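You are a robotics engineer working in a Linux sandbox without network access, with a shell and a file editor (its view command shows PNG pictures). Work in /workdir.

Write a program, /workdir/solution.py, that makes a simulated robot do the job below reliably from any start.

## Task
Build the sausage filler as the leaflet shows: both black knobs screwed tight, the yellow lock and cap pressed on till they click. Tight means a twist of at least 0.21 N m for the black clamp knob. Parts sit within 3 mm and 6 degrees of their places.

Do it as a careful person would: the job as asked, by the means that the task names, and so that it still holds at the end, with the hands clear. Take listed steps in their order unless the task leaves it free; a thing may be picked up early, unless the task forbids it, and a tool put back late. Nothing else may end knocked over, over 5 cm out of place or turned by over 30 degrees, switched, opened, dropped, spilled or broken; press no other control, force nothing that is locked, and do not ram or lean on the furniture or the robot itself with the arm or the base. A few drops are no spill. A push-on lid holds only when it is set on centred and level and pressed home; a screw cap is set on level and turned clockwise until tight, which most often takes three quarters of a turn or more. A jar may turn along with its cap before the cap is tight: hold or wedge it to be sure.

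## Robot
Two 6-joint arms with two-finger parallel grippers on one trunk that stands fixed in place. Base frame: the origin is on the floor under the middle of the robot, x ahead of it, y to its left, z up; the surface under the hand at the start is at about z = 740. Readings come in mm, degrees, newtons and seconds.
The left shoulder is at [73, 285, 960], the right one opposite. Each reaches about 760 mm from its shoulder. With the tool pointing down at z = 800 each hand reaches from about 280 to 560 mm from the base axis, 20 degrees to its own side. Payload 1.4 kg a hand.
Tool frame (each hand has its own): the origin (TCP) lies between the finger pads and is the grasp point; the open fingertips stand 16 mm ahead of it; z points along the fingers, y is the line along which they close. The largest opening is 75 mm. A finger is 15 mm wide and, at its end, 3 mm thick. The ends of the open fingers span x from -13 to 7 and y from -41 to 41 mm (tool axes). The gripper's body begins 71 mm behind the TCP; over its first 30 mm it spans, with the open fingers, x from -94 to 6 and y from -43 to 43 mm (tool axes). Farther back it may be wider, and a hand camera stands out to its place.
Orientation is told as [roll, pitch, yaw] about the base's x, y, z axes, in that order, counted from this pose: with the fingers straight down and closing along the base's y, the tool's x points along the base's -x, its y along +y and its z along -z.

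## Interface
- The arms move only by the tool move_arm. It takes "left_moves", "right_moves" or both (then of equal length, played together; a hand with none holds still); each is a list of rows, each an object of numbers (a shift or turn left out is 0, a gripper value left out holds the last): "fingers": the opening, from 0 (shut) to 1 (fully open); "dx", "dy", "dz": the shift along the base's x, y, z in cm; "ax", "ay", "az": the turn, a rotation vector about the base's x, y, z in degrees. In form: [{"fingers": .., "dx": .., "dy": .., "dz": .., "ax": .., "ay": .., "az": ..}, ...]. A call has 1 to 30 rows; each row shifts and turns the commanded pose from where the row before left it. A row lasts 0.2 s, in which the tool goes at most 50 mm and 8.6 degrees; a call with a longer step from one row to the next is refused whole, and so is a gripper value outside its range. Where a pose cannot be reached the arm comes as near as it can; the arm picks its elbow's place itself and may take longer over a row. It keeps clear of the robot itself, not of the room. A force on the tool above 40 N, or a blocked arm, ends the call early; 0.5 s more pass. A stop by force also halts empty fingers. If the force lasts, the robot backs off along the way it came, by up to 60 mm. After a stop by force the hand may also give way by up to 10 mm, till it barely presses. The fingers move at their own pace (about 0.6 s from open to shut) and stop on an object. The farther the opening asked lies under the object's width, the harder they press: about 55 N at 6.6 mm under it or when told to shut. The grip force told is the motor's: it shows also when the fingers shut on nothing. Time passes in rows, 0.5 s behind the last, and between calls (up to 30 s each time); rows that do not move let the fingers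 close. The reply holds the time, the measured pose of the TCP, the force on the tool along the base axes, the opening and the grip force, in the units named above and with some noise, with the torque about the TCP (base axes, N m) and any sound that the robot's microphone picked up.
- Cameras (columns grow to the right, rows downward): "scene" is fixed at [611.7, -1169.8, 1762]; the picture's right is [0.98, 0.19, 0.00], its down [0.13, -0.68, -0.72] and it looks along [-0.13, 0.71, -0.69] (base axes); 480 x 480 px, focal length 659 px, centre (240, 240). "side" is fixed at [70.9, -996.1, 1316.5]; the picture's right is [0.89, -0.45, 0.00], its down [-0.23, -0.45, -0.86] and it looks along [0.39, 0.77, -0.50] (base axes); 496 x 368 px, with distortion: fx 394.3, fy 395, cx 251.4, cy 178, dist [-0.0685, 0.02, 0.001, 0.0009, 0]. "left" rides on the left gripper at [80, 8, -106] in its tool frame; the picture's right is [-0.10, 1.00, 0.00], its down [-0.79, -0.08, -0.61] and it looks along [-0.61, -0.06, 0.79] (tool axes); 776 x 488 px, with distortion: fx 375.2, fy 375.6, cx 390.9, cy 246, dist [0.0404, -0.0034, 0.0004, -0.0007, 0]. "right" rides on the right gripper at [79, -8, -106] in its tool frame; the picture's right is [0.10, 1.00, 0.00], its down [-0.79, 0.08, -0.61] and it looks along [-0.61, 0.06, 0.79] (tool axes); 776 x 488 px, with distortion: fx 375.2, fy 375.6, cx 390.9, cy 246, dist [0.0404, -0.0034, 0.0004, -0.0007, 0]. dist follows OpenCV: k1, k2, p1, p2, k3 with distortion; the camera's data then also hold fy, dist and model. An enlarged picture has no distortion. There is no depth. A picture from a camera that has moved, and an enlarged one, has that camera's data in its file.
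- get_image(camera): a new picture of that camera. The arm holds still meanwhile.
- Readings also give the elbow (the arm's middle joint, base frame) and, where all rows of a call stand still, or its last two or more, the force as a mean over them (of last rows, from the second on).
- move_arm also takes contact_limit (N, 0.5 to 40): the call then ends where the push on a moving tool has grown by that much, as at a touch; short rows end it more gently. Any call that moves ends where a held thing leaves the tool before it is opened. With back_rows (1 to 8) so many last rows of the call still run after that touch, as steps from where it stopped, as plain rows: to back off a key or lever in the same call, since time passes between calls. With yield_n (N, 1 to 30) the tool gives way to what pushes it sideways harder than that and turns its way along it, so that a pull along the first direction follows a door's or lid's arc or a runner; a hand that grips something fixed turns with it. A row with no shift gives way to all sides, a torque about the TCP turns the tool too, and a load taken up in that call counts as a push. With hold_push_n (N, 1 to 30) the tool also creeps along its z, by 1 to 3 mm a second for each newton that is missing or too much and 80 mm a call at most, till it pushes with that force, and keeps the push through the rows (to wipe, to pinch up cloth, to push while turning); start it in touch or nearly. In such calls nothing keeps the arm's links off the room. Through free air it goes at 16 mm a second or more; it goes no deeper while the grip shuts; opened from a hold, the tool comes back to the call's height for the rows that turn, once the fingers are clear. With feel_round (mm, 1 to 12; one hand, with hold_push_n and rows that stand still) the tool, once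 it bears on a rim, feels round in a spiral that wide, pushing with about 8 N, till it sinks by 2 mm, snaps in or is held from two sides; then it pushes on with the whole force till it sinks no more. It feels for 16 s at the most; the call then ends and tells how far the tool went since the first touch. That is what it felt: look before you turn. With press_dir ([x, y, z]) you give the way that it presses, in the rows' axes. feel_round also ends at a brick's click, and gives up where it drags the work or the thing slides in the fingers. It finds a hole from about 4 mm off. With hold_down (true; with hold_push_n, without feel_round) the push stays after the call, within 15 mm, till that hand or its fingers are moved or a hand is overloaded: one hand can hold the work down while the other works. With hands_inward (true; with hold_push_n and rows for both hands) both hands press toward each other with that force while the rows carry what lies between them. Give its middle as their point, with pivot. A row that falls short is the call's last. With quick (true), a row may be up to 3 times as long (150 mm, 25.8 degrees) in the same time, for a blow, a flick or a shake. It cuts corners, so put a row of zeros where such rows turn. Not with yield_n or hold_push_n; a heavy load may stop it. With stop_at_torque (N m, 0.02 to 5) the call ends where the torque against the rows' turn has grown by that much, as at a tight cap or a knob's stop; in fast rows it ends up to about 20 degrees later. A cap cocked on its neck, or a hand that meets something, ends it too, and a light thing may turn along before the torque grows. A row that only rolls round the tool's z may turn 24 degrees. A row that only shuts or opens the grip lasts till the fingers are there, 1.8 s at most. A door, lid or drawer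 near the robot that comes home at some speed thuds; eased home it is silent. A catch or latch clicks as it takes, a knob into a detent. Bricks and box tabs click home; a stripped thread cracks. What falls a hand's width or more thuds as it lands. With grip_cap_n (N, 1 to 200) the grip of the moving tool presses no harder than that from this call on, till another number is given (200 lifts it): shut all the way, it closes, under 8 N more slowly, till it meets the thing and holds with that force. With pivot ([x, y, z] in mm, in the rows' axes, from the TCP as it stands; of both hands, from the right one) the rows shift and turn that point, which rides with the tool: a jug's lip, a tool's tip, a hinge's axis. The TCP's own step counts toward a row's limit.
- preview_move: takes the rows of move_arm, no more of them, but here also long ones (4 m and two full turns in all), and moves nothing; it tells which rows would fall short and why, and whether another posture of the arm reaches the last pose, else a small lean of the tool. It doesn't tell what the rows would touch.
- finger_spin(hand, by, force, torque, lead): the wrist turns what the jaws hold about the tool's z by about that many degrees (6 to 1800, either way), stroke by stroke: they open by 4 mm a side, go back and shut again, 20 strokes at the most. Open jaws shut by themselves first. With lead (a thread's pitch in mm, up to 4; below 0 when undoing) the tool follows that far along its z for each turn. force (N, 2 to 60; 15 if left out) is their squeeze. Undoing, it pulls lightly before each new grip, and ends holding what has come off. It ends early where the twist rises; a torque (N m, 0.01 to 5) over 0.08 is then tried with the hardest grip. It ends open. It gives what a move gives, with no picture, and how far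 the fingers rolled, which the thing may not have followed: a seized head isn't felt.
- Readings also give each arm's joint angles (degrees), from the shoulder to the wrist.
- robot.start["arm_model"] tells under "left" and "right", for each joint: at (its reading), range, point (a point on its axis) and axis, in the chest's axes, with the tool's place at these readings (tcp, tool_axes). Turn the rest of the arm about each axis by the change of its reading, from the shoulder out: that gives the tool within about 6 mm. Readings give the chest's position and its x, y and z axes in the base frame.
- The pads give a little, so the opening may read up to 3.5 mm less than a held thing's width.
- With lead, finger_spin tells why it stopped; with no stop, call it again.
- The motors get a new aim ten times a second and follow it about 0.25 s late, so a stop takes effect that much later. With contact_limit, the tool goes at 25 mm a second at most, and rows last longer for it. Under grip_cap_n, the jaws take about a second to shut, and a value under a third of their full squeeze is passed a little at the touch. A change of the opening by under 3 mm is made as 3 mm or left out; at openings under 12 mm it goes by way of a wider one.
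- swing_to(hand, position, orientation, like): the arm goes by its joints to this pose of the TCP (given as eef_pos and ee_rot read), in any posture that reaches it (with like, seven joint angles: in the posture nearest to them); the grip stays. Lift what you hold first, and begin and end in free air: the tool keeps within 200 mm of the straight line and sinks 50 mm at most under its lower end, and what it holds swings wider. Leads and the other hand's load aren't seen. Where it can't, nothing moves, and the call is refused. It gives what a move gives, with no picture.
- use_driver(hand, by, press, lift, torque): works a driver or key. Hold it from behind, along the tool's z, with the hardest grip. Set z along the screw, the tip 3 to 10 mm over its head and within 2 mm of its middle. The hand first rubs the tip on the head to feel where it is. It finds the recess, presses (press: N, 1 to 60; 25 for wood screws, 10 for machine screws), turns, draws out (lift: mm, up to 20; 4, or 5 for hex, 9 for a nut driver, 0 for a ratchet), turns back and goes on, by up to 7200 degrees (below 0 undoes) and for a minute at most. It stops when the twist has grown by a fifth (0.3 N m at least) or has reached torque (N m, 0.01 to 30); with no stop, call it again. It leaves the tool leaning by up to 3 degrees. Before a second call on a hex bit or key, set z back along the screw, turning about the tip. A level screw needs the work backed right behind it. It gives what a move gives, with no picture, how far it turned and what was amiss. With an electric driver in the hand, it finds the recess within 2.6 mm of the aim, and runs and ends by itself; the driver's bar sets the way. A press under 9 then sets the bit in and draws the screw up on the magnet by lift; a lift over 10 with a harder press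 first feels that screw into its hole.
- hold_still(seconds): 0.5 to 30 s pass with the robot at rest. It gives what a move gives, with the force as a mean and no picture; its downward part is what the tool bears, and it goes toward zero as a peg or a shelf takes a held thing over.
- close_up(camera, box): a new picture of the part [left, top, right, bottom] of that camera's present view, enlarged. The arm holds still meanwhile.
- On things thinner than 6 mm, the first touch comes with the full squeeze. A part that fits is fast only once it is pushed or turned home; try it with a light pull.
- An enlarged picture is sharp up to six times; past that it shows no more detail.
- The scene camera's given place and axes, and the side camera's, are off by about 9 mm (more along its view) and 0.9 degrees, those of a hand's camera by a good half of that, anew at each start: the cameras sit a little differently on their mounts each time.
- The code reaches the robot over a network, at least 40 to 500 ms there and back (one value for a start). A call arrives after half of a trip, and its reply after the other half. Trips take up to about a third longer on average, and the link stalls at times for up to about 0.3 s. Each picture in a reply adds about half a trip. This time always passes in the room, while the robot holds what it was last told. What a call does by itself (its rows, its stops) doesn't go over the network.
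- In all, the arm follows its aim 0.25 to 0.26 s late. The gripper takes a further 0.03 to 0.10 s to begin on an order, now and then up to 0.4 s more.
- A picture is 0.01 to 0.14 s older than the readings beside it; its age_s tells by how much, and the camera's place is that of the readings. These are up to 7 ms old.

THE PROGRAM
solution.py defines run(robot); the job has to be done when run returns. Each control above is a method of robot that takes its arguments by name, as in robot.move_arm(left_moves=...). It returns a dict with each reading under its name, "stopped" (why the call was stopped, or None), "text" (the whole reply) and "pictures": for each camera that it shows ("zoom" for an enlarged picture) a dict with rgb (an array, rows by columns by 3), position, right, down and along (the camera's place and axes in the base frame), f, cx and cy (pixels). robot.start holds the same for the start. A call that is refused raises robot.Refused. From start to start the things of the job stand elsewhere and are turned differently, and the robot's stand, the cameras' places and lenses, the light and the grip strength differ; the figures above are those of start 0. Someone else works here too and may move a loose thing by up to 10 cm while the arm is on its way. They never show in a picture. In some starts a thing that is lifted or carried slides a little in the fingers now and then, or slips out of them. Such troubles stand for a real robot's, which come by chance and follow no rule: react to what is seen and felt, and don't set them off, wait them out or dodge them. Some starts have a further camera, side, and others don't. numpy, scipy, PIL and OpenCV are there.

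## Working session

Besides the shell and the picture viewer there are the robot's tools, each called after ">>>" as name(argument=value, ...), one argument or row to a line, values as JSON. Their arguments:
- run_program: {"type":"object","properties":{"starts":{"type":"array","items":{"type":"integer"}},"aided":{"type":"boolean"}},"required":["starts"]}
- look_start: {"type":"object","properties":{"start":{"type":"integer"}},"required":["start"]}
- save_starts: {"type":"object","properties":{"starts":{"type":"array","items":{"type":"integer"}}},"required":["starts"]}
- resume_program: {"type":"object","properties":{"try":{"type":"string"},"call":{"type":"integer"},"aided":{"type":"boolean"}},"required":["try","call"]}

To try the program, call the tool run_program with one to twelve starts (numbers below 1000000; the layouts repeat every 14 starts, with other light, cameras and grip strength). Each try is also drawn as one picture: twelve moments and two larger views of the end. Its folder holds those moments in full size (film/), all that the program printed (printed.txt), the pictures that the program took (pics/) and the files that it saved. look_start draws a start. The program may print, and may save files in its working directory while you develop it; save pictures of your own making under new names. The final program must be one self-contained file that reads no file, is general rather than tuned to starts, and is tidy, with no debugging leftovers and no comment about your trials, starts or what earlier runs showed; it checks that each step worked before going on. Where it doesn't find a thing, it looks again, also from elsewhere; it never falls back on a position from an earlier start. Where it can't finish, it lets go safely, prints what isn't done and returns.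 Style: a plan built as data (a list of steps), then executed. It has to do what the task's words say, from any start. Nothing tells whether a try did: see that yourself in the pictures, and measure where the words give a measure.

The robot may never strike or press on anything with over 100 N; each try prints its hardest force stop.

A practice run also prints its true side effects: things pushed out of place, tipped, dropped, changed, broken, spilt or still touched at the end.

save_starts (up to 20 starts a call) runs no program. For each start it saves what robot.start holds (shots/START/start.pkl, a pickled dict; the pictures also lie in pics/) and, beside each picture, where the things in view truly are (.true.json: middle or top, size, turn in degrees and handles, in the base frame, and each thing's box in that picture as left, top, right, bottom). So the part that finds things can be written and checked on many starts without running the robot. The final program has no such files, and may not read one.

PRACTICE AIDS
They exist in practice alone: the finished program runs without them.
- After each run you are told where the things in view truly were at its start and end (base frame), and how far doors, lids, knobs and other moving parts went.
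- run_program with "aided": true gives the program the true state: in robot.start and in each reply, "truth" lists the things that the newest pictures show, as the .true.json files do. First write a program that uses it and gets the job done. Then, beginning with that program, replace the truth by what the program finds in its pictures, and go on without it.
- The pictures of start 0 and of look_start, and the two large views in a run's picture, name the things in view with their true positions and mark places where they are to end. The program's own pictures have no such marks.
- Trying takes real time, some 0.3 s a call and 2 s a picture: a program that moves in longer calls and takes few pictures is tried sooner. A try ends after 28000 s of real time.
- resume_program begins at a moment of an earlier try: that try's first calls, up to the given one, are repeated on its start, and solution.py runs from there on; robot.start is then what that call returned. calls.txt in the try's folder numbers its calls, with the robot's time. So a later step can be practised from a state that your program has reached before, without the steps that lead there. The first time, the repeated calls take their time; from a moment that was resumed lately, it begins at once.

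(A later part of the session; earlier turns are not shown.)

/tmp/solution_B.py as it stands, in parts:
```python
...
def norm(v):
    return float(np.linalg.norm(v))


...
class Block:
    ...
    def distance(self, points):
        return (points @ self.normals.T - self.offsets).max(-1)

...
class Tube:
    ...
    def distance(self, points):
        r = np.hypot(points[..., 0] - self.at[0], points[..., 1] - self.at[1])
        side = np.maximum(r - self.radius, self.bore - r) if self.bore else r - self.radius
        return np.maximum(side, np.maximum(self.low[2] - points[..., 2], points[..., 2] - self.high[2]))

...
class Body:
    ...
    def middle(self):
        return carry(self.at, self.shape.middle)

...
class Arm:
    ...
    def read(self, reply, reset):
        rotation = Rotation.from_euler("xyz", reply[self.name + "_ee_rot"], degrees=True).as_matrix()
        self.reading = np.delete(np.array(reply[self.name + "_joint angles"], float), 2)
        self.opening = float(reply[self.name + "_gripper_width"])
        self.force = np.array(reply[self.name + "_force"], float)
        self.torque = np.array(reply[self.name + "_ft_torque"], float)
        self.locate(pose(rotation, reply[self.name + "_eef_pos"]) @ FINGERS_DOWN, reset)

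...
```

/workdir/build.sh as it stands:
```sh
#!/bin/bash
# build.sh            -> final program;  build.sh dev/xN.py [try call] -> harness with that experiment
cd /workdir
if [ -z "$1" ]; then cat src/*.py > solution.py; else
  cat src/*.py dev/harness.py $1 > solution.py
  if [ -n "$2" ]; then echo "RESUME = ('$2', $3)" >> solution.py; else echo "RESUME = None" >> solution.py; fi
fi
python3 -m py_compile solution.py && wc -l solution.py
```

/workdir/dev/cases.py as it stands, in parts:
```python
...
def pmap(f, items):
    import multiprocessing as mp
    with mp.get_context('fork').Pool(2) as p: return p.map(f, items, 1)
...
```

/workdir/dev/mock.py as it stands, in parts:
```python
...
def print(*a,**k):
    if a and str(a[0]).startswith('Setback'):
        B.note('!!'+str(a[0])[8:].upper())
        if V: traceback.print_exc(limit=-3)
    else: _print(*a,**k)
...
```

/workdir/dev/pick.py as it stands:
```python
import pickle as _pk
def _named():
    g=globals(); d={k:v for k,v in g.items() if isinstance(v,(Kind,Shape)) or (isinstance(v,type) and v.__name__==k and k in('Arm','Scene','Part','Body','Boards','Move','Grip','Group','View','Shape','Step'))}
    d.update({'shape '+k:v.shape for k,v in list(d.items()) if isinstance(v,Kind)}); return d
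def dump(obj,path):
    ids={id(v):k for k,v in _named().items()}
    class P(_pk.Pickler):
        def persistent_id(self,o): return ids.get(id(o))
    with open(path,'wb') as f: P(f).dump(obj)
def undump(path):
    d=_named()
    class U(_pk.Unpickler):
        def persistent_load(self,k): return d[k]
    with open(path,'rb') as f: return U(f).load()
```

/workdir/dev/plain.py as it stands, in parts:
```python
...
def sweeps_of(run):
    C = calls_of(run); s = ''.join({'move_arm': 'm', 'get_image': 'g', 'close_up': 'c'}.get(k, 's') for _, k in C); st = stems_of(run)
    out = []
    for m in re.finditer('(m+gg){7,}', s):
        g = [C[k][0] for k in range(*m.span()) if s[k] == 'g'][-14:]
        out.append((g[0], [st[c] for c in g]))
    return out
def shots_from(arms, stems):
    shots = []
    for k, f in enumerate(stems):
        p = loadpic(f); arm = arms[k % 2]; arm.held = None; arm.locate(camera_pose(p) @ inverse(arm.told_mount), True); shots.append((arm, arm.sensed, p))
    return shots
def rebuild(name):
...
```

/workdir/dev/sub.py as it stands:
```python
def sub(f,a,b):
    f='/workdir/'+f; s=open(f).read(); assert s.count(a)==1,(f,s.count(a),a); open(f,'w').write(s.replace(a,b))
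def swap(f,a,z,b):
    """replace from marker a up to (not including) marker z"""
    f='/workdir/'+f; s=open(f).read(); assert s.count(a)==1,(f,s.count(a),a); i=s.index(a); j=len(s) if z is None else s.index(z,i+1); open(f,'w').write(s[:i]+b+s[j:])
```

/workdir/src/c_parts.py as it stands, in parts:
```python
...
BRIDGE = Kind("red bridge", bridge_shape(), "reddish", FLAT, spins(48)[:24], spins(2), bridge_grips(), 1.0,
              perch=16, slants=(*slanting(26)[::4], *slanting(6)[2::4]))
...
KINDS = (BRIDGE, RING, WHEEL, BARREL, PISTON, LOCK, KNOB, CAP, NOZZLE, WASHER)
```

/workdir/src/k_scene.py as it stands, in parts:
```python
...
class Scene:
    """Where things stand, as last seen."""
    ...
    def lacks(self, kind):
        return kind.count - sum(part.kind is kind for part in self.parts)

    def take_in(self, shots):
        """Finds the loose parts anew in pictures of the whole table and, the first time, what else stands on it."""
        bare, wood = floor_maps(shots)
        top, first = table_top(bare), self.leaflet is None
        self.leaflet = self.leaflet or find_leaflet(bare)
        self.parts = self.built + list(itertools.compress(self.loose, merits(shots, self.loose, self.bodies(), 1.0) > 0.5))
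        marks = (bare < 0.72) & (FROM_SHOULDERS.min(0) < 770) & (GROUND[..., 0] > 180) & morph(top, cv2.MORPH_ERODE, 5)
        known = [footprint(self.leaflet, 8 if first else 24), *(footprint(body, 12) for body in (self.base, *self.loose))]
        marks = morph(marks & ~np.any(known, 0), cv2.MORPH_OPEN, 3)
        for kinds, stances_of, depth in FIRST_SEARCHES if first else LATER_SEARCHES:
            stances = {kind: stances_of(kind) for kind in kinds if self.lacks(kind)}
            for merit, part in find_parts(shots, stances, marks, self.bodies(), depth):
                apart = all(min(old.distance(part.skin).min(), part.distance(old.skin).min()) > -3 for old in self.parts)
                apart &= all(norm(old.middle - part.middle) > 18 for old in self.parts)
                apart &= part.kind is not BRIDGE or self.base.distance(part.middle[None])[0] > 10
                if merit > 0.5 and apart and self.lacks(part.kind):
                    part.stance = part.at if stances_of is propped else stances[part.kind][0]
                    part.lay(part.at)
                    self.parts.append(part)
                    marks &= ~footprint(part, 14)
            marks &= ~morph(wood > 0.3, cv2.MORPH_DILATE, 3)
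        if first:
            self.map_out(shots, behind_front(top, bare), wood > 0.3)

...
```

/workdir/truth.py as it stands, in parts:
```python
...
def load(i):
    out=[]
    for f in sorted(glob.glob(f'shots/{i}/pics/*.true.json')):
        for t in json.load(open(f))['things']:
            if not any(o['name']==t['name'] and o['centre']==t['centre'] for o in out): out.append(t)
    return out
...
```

```bash
cd /workdir && cat /tmp/mk_new.txt | cut -c1-200; grep -n "!!!!" runs/056_start*/log.txt | cut -c1-220
```

```text
0 OK cpu 39 sim 766: @(407,-77|-30), 2 parks
1 OK cpu 44 sim 861: @(528,-3|155), @(421,65|171), @(511,59|165), @(429,92|175), @(433,89|171), 1 parks
2 OK cpu 39 sim 776: 2 parks
3 OK cpu 41 sim 757: @(443,-161|-82), 1 parks
4 OK cpu 47 sim 890: @(476,44|-22), @(423,97|-5), 5 parks
5 OK cpu 41 sim 901: @(585,196|-119), @(435,315|-56), @(423,441|-16), 3 parks
6 OK cpu 44 sim 823: @(403,-66|43), 4 parks
7 OK cpu 48 sim 914: @(480,-118|175), @(435,-178|147), @(438,-164|140), 4 parks
8 OK cpu 46 sim 849: @(377,-54|55), 4 parks
9 OK cpu 44 sim 901: @(632,-69|-66), @(425,-106|-3), 6 parks
10 OK cpu 45 sim 883: @(378,21|36), 5 parks
11 OK cpu 42 sim 833: @(447,-240|-96), 3 parks
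12 OK cpu 43 sim 843: @(415,-187|-39), 4 parks
13 OK cpu 38 sim 797: @(426,-57|43), 3 parks
runs/056_start73/log.txt:45:  90  216.1  !!!! Setback: the red bridge was propped. drop_part < do
runs/056_start76/log.txt:126: 166  386.7  !!!! Setback: the red bridge was propped. drop_part < do
runs/056_start78/log.txt:87: 122  279.3  !!!! Setback: the red bridge was propped. drop_part < do
runs/056_start80/log.txt:127: 163  367.2  !!!! Setback: the red bridge was propped. drop_part < do
runs/056_start80/log.txt:153: 209  447.3  !!!! Setback: the right hand cannot reach there. reach < lay_down < home < drop_part < do
runs/056_start80/log.txt:180: 255  529.9  !!!! Setback: the right hand cannot reach there. reach < lay_down < home < drop_part < do
runs/056_start83/log.txt:87: 126  298.9  !!!! Setback: the red bridge was propped. drop_part < do
```

View /workdir/runs/056_start76/film.png

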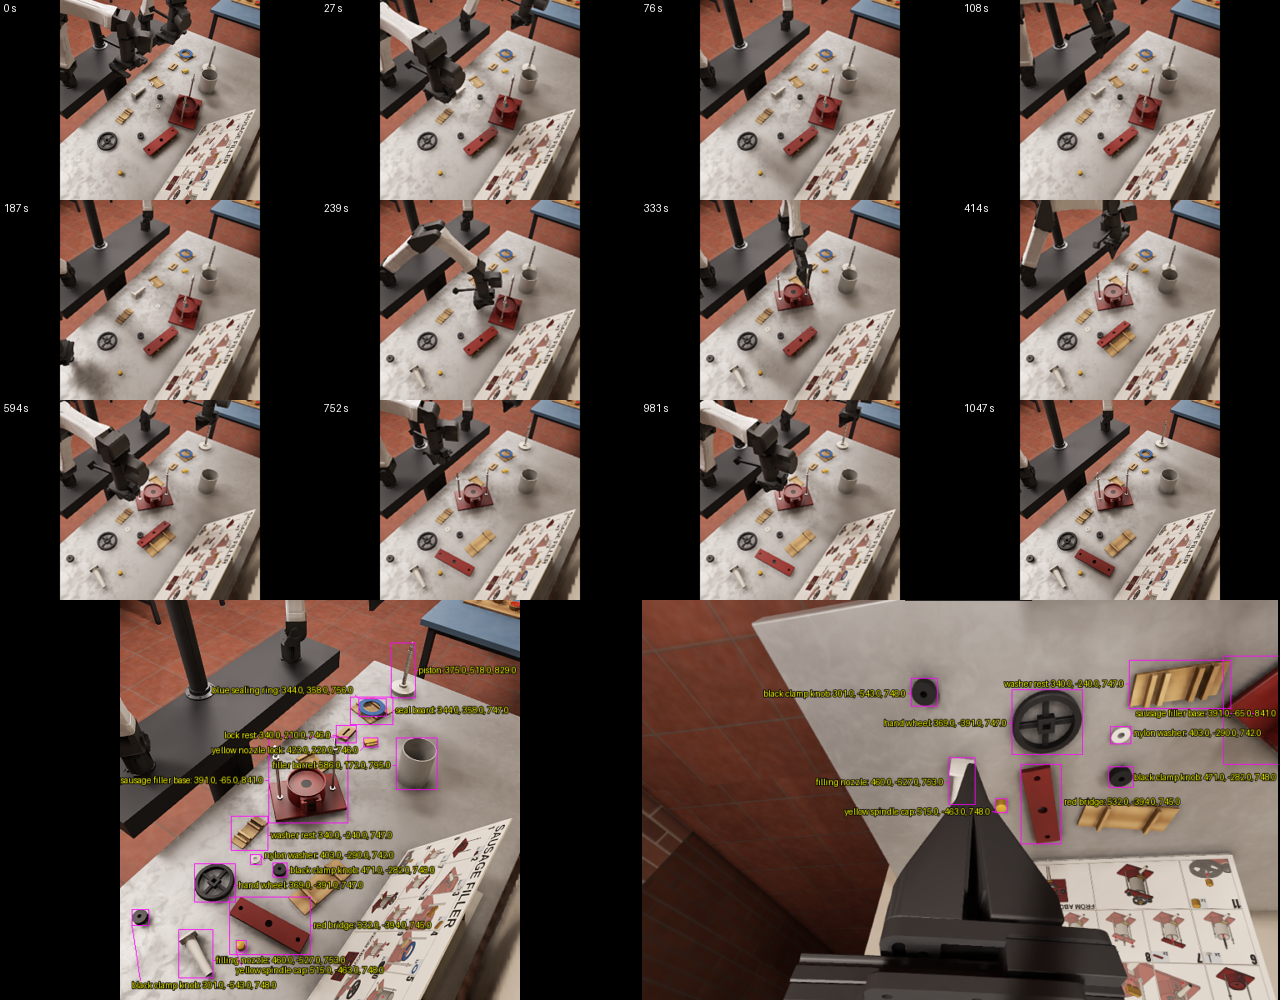

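```bash
cd /workdir && export OMP_NUM_THREADS=1 OPENBLAS_NUM_THREADS=1 && ls runs/056_start76/cases | grep look_round.pkl | head -4 | tr '\n' ' '; N=$(ls runs/056_start76/cases | grep look_round.pkl | head -2 | cut -c1-4 | sed 's/^0*//' | tr '\n' ' '); set -- $N; sed "s/^jobs=.*/jobs=[('056_start76',$1,'BRIDGE',(523,-238,753)),('056_start76',$2,'BRIDGE',(523,-238,753))]/" /tmp/r5.py > /tmp/r9.py; python3 /tmp/r9.py -v; grep -n "MOVED" runs/056_start83/log.txt | head; sed -n '80,135p' runs/056_start83/log.txt | grep -v "! swing_to" | cut -c1-200
```

```text
0174_look_round.pkl 0198_look_round.pkl 0249_look_round.pkl 0325_look_round.pkl 056_start76 174 d2 6s idge@0(365,-33,761)0.46 idge@1(370,-28,761)0.42 idge@1(519,-243,761)0.40 idge@0(346,707,761)0.38 idge@1(428,663,761)0.25 | d8 12s idge@1(526,-240,745)0.49 idge@0(525,-247,745)0.38 idge@1(533,-243,745)0.31 idge@0(545,-248,745)0.26 | d3 22s idge@20(523,-242,754)0.75 idge@4(355,-44,754)0.47 idge@33(428,663,754)0.27 idge@33(441,663,754)0.24 idge@35(434,679,753)0.24
056_start76 198 d2 6s idge@0(365,-33,761)0.46 idge@1(370,-28,761)0.42 idge@1(519,-243,761)0.40 idge@0(346,707,761)0.38 idge@1(428,663,761)0.25 | d8 12s idge@1(526,-240,745)0.49 idge@0(525,-247,745)0.38 idge@1(533,-243,745)0.31 idge@0(545,-248,745)0.26 | d3 22s idge@20(523,-242,754)0.75 idge@4(355,-44,754)0.47 idge@33(428,663,754)0.27 idge@33(441,663,754)0.24 idge@35(434,679,753)0.24
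48:  94  228.0     MOVED sausage filler base [562.0, -69.0, 841.0] [538.0, -77.0, 841.0]
50:  95  231.3     MOVED sausage filler base [538.0, -77.0, 841.0] [510.0, -83.0, 841.0]
52:  96  234.8     MOVED sausage filler base [510.0, -83.0, 841.0] [480.0, -87.0, 841.0]
54:  97  238.4     MOVED sausage filler base [480.0, -87.0, 841.0] [443.0, -86.0, 841.0]
138: 202  459.9  MOVED piston [661.0, 364.0, 829.0] [647.0, 443.0, 828.0]
140: 204  464.1 MOVED piston [647.0, 443.0, 828.0] [658.0, 362.0, 829.0]
 119  284.4   =take -> True opening 43.7
 121  288.7  drive right [ -5.1  51.3  69.   50.6  57.8 -73.1] -> True q [ -5.  52.  69.  51.  58. -73.] F [10. -3. -4.]
 122  291.8  glide right [ 570.4 -289.6  771.8] 6 -> True miss [-0.6  0.4 -1.9  0.3 -0.3  0.1] F [-1. -0.  1.]
 123  293.3  settle right [ 570.4 -289.6  771.8] [0. 0. 0.] 2.20 3 -> None miss [-1.3  0.3 -1.7  0.3 -0.1  0.1] F [-0. -1.  2.]
 124  294.8   glide right [ 571.8 -289.9  773.5] free=False -> True miss [ 3.8 -0.4  6.  -0.1 -0.8 -0.1] F [ 0. -0.  2.]
 126  298.9  let_go right . 60 -> None 
 126  298.9  !!!! Setback: the red bridge was propped. drop_part < do
 126  298.9  back_out
 133  313.8   drive right [-40.   -5.1  97.4  81.7  90.5 -25. ] -> True q [-40.  -6.  98.  81.  90. -25.] F [ 3. -2.  2.]
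 133  313.8  look_round
 156  350.7  =look_round -> None base err [ 0.1 -1.7  0.   0.   0.   0.4] at [441.  -83.1] yaw 25 lacks []
 156  350.7  fetch drop_part red bridge
 156  350.7   uncover Kind(name='red bridge', shape=<<run_path>.Shape object at 0x
 156  350.7   park red bridge step=drop_part red bridge
 156  350.7    take red bridge Move(right tilt 0->0 cost 9.1 rough)
 159  379.6     drive right [  8.6  47.6  77.9  44.8  93.4 -72.2] -> True q [  9.  47.  78.  45.  93. -72.] F [-9. -2.  2.]
 160  379.6     sight right red bridge 16 -> True sup 0.85/124 err [ 1.7 -1.5 -2.9] on base est [  22.8 -226.     2.1] true [  23.  -225.4    5. ] tilt 0.0/0 yaw 80.3/-100.0
 161  382.2     glide right [ 555.4 -278.1  776.6] -> True miss [ 2.1  0.1  2.6  0.1 -0.4  0.2] F [-1.  1.  4.]
 162  382.2     sight right red bridge 5 -> True sup 0.89/133 err [ 1.6 -2.  -2.8] on base est [  22.5 -226.4    2.2] true [  23.  -225.4    5. ] tilt 0.0/0 yaw 80.2/-100.0
 162  382.2     grasp right red bridge . 40.00
 163  384.1      settle right [ 555.2 -278.5  776.7] [0. 0. 0.] 2.00 2 -> None miss [ 1.1  1.4  1.5 -0.1  0.   0.3] F [ 8.  2. -3.]
 164  386.4      glide right [ 555.2 -278.5  760.7] 6 -> True miss [ 2.7  0.9  1.5  0.1 -0.6  0.2] F [-2. -1.  2.]
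 165  387.9      settle right [ 555.2 -278.5  760.7] [0. 0. 0.] 2.20 3 -> None miss [ 2.6  0.7  1.6  0.1 -0.6  0.2] F [-4. -0.  4.]
 168  391.6      sight_held right 6 -> True sup 0.67/128 open 44.1 err [ 1.9 -1.9 -0.5] tilt 9.2
 168  391.6    =take -> True opening 44.1
 168  391.6    lay_down Move(right tilt 0->0 cost 9.1 rough) [-1.1  0.  23.3]
 170  398.6     drive right [-33.8  55.5  62.   62.1  90.1 -49.8] -> True q [-34.  56.  62.  62.  90. -50.] F [-0. -1.  1.]
 172  403.2      glide right [ 437.9 -580.3  764.2] free=False -> True miss [ 0.3 -0.2  0.5  0.  -0.1 -0. ] F [-4.  1.  4.]
 174  406.9     let_go right . 40.00 -> None 
 175  406.9     sight right red bridge 16 -> True sup 0.85/131 err [-2.3 -3.9 -0.7] on base est [-212.7 -446.7    4.3] true [-206.2 -447.3    5. ] tilt 0.0/0 yaw 16.3/-164.0
 175  406.9   take red bridge Move(right tilt 18->18 cost 2.3)
 178  411.8    drive right [-40.3  43.2  85.6  40.7  75.1 -55.3] -> True q [-40.  44.  85.  41.  75. -55.] F [ 7. -5. -2.]
 179  411.8    sight right red bridge 16 -> True sup 0.89/141 err [-1.5 -4.8 -0.5] on base est [-212.4 -447.8    4.5] true [-206.2 -447.3    5. ] tilt 0.0/0 yaw 16.2/-164.0
 180  414.5    glide right [ 423.3 -584.1  771.3] -> True miss [ 0.1  0.2 -0.9  0.1 -0.1  0.4] F [-0. -1.  3.]
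 181  414.5    sight right red bridge 5 -> True sup 0.90/167 err [-1.5 -4.2 -2.3] on base est [-212.2 -447.3    2.7] true [-206.2 -447.3    5. ] tilt 0.0/0 yaw 16.2/-164.0
 181  414.5    grasp right red bridge . 40.00
 182  416.4     settle right [ 423.3 -583.5  769.6] [0. 0. 0.] 2.00 2 -> None miss [ 0.5 -0.3  0.8 -0.1 -0.3  0.2] F [-2.  1.  3.]
 183  418.7     glide right [ 423.3 -583.5  753.6] 6 -> True miss [ 0.8 -0.2 -2.9 -0.1 -0.2  0.3] F [-1. -1.  6.]
 186  423.1     settle right [ 423.3 -583.5  753.6] [0. 0. 0.] 2.20 3 -> None miss [ 1.   0.  -2.6 -0.1 -0.2  0.3] F [-1.  1.  7.]
 189  427.6     sight_held right 6 -> True sup 0.91/161 open 43.7 err [-1.1 -3.2  0.3] tilt 0.2
 189  427.6   =take -> True opening 43.7
 189  427.6  lay_down Move(right tilt 18->18 cost 2.3) [-18.9   0.   15.6]
 191  430.7   drive right [-40.3  43.2  85.6  40.7  75.1 -55.3] -> True q [-40.  43.  86.  41.  75. -55.] F [ 8. -6. -4.]
 193  435.1    glide right [ 420.4 -581.   756.9] free=False -> True miss [ 0.1  0.3  0.3 -0.   0.  -0. ] F [ 2. -0.  6.]
 195  439.1   let_go right . 40.00 -> None 
 196  439.1   sight right red bridge 16 -> True sup 0.88/141 err [-1.9 -4.9 -0.8] on base est [-214.2 -443.8    4.2] true [-207.7 -443.3    5. ] tilt 0.0/0 yaw 16.9/-163.0
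 196  439.1 #### checkpoint before step 3 cpu 73
 198  444.3 drive right [-40.   -5.1  97.4  81.7  90.5 -25. ] -> True q [-40.  -5.  97.  82.  90. -25.] F [ 2. -3.  4.]
```

View /tmp/m.png

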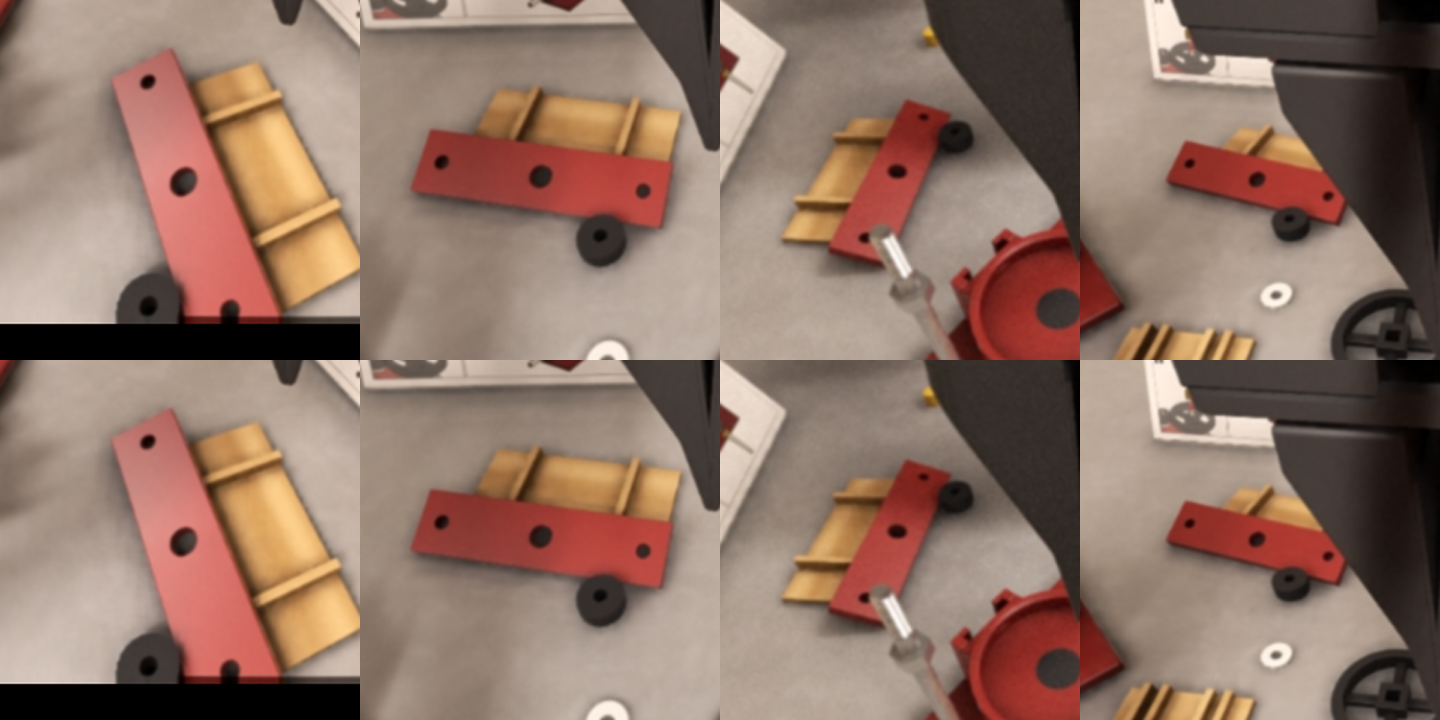

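```bash
cd /workdir && export OMP_NUM_THREADS=1 OPENBLAS_NUM_THREADS=1 && python3 - <<'EOF'
exec(open('/workdir/dev/sub.py').read())
sub('src/k_scene.py','''                apart = all(min(old.distance(part.skin).min(), part.distance(old.skin).min()) > -3 for old in self.parts)
''','''                apart = merit > 0.7 and part.kind.slants != () or all(
                    min(old.distance(part.skin).min(), part.distance(old.skin).min()) > -3 for old in self.parts)
''')
EOF
sed -i 's/merit > 0.7 and part.kind.slants != () or all(/merit > 0.7 and bool(part.kind.slants) or all(/' src/k_scene.py
python3 /tmp/r9.py | cut -c1-160; ls /tmp/plain_* | tr '\n' ' '; ls shots | tr '\n' ' '; ls runs/051_start83; ls runs/056_start83 | head -30; head -30 dev/surv.py
```

```text
056_start76 174 d2 6s idge@0(365,-33,761)0.46 idge@1(370,-28,761)0.42 idge@1(519,-243,761)0.40 idge@0(346,707,761)0.38 idge@1(428,663,761)0.25 | d8 12s idge@1(5
   red bridge lean 20 at [ 522.9 -241.6  753.6] low 0.3 takers 26 [('right', np.float64(4.1), True), ('right', np.float64(4.1), True), ('right', np.float64(4.6)
056_start76 198 d2 6s idge@0(365,-33,761)0.46 idge@1(370,-28,761)0.42 idge@1(519,-243,761)0.40 idge@0(346,707,761)0.38 idge@1(428,663,761)0.25 | d8 12s idge@1(5
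   red bridge lean 20 at [ 522.9 -241.6  753.6] low 0.3 takers 26 [('right', np.float64(4.1), True), ('right', np.float64(4.1), True), ('right', np.float64(4.6)
/tmp/plain_049_start75.pkl /tmp/plain_051_start82.pkl /tmp/plain_051_start83.pkl /tmp/plain_051_start84.pkl /tmp/plain_051_start85.pkl /tmp/plain_051_start86.pkl /tmp/plain_051_start87.pkl /tmp/plain_051_start88.pkl /tmp/plain_051_start89.pkl /tmp/plain_051_start90.pkl /tmp/plain_051_start91.pkl /tmp/plain_051_start92.pkl /tmp/plain_051_start93.pkl 0 1 10 11 12 13 2 20 3 4 5 6 7 75 8 82 83 84 85 86 87 88 89 9 90 91 92 93 calls.txt
film
film.png
pics
printed.txt
solution.py
calls.txt
cases
film
film.png
lag.txt
log.txt
ov
pics
printed.txt
replies.txt
solution.py
state_104.pkl
state_196.pkl
state_258.pkl
state_317.pkl
state_375.pkl
state_55.pkl
# surv.py runs... : redo the first take_in of these runs; mosaics to /tmp/m.png
exec(open('/workdir/dev/cases.py').read())
def one(run):
    f = sorted(glob.glob('runs/%s/state_*.pkl' % run), key=lambda f: int(f.split('_')[-1][:-4]))[0]
    D = undump(f); arms, S0 = D['arms'], D['rest']['scene']
    st = stems_of('/workdir/runs/' + run); pics = [loadpic(s) for c, s in list(st.items())[6:20]]; shots = []
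    for k, p in enumerate(pics):
        arm = arms[k % 2]; arm.aim = arm.reading; arm.push = 0 * arm.aim; arm.locate(camera_pose(p) @ inverse(arm.told_mount), True); shots.append((arm, arm.sensed, p))
    S = Scene(S0.base.at); S.take_in(shots); t0 = time.process_time(); S.map_boards(arms); t0 = time.process_time() - t0
    tot, seen = np.zeros((*CELLS[::-1], 3)), np.zeros(CELLS[::-1])
    for v in map(view_of, shots):
        w = (v.project(GROUND)[1] > 50) * (300 / np.linalg.norm(GROUND - v.eye, axis=2)) ** 6 * from_above(v, v.clear.astype(np.float32), TABLE, CORNER, CELLS, CELL)
        tot += w[..., None] * from_above(v, np.exp(v.tone) - 25, TABLE, CORNER, CELLS, CELL); seen += w
    im = np.clip(tot / (seen[..., None] + 1e-9), 0, 255).astype(np.uint8)
    for m, c in ((S.room > 0, (0, 255, 0)),):
        cv2.drawContours(im, cv2.findContours(m.astype(np.uint8), cv2.RETR_LIST, cv2.CHAIN_APPROX_NONE)[0], -1, c, 1)
    im = np.ascontiguousarray(im.transpose(1, 0, 2)[::-1, ::-1]); cv2.putText(im, run[-7:], (3, 14), 0, .5, (255, 0, 0))
    cov = [p.kind.name for p in S.loose if (footprint(p, 20) & S.wood & (S.boards.away > 0)).any()]
    return im, '%s lacks %s covered %s %.1f' % (run, [k.name for k in KINDS if S.lacks(k)], cov, t0)
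R = pmap(one, sys.argv[1:])
for r in R: print(r[1])
sheet([r[0] for r in R], 4, scale=1.0)
```

```bash
cd /workdir && export OMP_NUM_THREADS=1 OPENBLAS_NUM_THREADS=1 && cat > /tmp/r10.py <<'EOF'
exec(open('/workdir/dev/plain.py').read())
import json
NAMES = {'nozzle': 'filling nozzle', 'yellow lock': 'yellow nozzle lock', 'blue ring': 'blue sealing ring', 'barrel': 'filler barrel','piston': 'piston', 'red bridge': 'red bridge', 'washer': 'nylon washer', 'black knob': 'black clamp knob','hand wheel': 'hand wheel', 'yellow cap': 'yellow spindle cap'}
_fp=find_parts; C=[]
def fp(shots,stances,marks,others,depth):
    r=_fp(shots,stances,marks,others,depth); C.extend(r); return r
find_parts=fp
def one(name):
    arms,base=rebuild(name); C.clear(); shots=shots_from(arms,sweeps_of('/workdir/runs/'+name)[0][1]); S=Scene(base); S.take_in(shots); T=[]
    for f in glob.glob('/workdir/shots/%s/pics/*.true.json'%name.split('start')[1]):
        d=json.load(open(f)); T+= d if isinstance(d,list) else next(v for v in d.values() if isinstance(v,list))
    def err(p): return min([norm(p.middle[:2]-np.array(t.get('centre',t.get('middle')))[:2]) for t in T if t['name']==NAMES[p.kind.name]] or [-1])
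    return '%s lacks %s off %s bridge %s'%(name,[k.name for k in KINDS if S.lacks(k)],[(p.kind.name,round(err(p))) for p in S.parts if not 0<=err(p)<12],[(round(float(m),2),round(err(p))) for m,p in C if p.kind is BRIDGE][:4])
for r in pmap(one,['049_start75']+['051_start%d'%n for n in range(82,94)]): print(r)
EOF
time python3 /tmp/r10.py
```

```text
049_start75 lacks ['washer'] off [] bridge [(0.7, 5), (0.62, 5), (0.42, 208)]
051_start82 lacks ['yellow cap'] off [] bridge [(0.8, 2), (0.39, 79)]
051_start83 lacks [] off [] bridge [(0.84, 4), (0.41, 223), (0.38, 230)]
051_start84 lacks [] off [] bridge [(0.83, 4), (0.24, 253)]
051_start85 lacks [] off [] bridge [(0.74, 2)]
051_start86 lacks [] off [] bridge [(0.82, 6), (0.45, 11)]
051_start87 lacks [] off [] bridge [(0.85, 4), (0.38, 308), (0.32, 69)]
051_start88 lacks [] off [] bridge [(0.77, 1), (0.47, 19), (0.37, 185), (0.27, 144)]
051_start89 lacks ['washer'] off [] bridge [(0.58, 3), (0.41, 212), (0.37, 300)]
051_start90 lacks [] off [] bridge [(0.67, 5), (0.41, 189), (0.36, 193)]
051_start91 lacks [] off [] bridge [(0.81, 3), (0.44, 166)]
051_start92 lacks [] off [] bridge [(0.77, 4)]
051_start93 lacks [] off [] bridge [(0.82, 3)]
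real	2m54.653s
user	5m24.675s
sys	0m1.138s
```

```bash
cd /workdir && rm -rf /tmp/src_bak15 && cp -r src /tmp/src_bak15 && ./build.sh && python3 -m py_compile solution.py && cp solution.py /tmp/solution_C.py && md5sum solution.py && sed -n 1,30p solution.py && grep -n -i "truth\|open(\|pickle\|imwrite\|debug\|TODO\|trial run\|start [0-9]\|earlier run\|import os" solution.py; grep -n "print(" solution.py; awk 'length>135' solution.py | wc -l; sed -n '/def take_in/,/def map_boards/p' solution.py; python3 - <<'EOF'
import ast,builtins,re
src=open('/workdir/solution.py').read(); t=ast.parse(src)
defs=[n.name for n in ast.walk(t) if isinstance(n,(ast.FunctionDef,ast.ClassDef))]
tops=[x.id for n in t.body if isinstance(n,ast.Assign) for tg in n.targets for x in ast.walk(tg) if isinstance(x,ast.Name)]
print('unused:',[d for d in set(defs+tops) if len(re.findall(r'\b%s\b'%re.escape(d),src))<2])
EOF
```

```text
3150 solution.py
745660106ea22711413dba803d855f19  solution.py
"""Builds the sausage filler of the leaflet with two arms, guided by the hand cameras.

Lengths are in mm and angles in degrees. A pose is a 4 x 4 matrix.
"""
import contextlib
import copy
import functools
import heapq
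import itertools
import re
from dataclasses import dataclass, replace

import cv2
import numpy as np
from scipy.optimize import least_squares
from scipy.sparse.csgraph import dijkstra
from scipy.spatial.transform import Rotation

cv2.setNumThreads(1)

TABLE = 740.0
UP = np.array([0.0, 0.0, 1.0])
FINGERS_DOWN = np.diag([-1.0, 1.0, -1.0, 1.0])
CHANCE = np.random.default_rng(0)


class Setback(Exception):
    """Something did not go as meant; the step may be tried again."""


1522:    kept = [part for part in kept if footprint(part, 0).any()]
1523:    apart = [0.5 + 0.9 * marks[footprint(part, 8)].mean() if part.toppled else 1 for part in kept]
1538:def footprint(body, margin):
1604:        return footprint(Body(BASE, self.site), 40) | footprint(Body(NOZZLE.shape, self.site @ NOZZLE_SEAT), 40)
1616:        known = [footprint(self.leaflet, 8 if first else 24), *(footprint(body, 12) for body in (self.base, *self.loose))]
1629:                    marks &= ~footprint(part, 14)
1637:        covered = [footprint(part, 26) for part in self.loose if on_map(self.wood, part.skin).mean() > 0.15
1650:                wood &= ~footprint(part, 12)
1651:        fixed = np.any([footprint(body, 0) for body in (self.leaflet, *self.rests.values())], 0)
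1904:    needed = [footprint(Body(shape, tool), 30) for tool in (move.source @ grip.approach, move.goal @ grip.tool)
1951:        taken = taken | footprint(body, 8 + 0.15 * (body.skin[:, 2].max() - TABLE))
2184:    rooms = [scene.room, *(distance_map(~footprint(part, 0)) for part in scene.loose)]
2402:                print(f"Setback: {setback}.")
2742:                    self.park(cover, footprint(cover, 60))
3148:            print("Not done:", ", ".join(map(str, PLAN[k:])))
3150:    print("The sausage filler is built.")
1
    def take_in(self, shots):
        """Finds the loose parts anew in pictures of the whole table and, the first time, what else stands on it."""
        bare, wood = floor_maps(shots)
        top, first = table_top(bare), self.leaflet is None
        self.leaflet = self.leaflet or find_leaflet(bare)
        self.parts = self.built + list(itertools.compress(self.loose, merits(shots, self.loose, self.bodies(), 1.0) > 0.5))
        marks = (bare < 0.72) & (FROM_SHOULDERS.min(0) < 770) & (GROUND[..., 0] > 180) & morph(top, cv2.MORPH_ERODE, 5)
        known = [footprint(self.leaflet, 8 if first else 24), *(footprint(body, 12) for body in (self.base, *self.loose))]
        marks = morph(marks & ~np.any(known, 0), cv2.MORPH_OPEN, 3)
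        for kinds, stances_of, depth in FIRST_SEARCHES if first else LATER_SEARCHES:
            stances = {kind: stances_of(kind) for kind in kinds if self.lacks(kind)}
            for merit, part in find_parts(shots, stances, marks, self.bodies(), depth):
                apart = merit > 0.7 and bool(part.kind.slants) or all(
                    min(old.distance(part.skin).min(), part.distance(old.skin).min()) > -3 for old in self.parts)
                apart &= all(norm(old.middle - part.middle) > 18 for old in self.parts)
                apart &= part.kind is not BRIDGE or self.base.distance(part.middle[None])[0] > 10
                if merit > 0.5 and apart and self.lacks(part.kind):
                    part.stance = part.at if stances_of is propped else stances[part.kind][0]
                    part.lay(part.at)
                    self.parts.append(part)
                    marks &= ~footprint(part, 14)
            marks &= ~morph(wood > 0.3, cv2.MORPH_DILATE, 3)
        if first:
            self.map_out(shots, behind_front(top, bare), wood > 0.3)

    def map_boards(self, arms):
unused: ['__str__']
```

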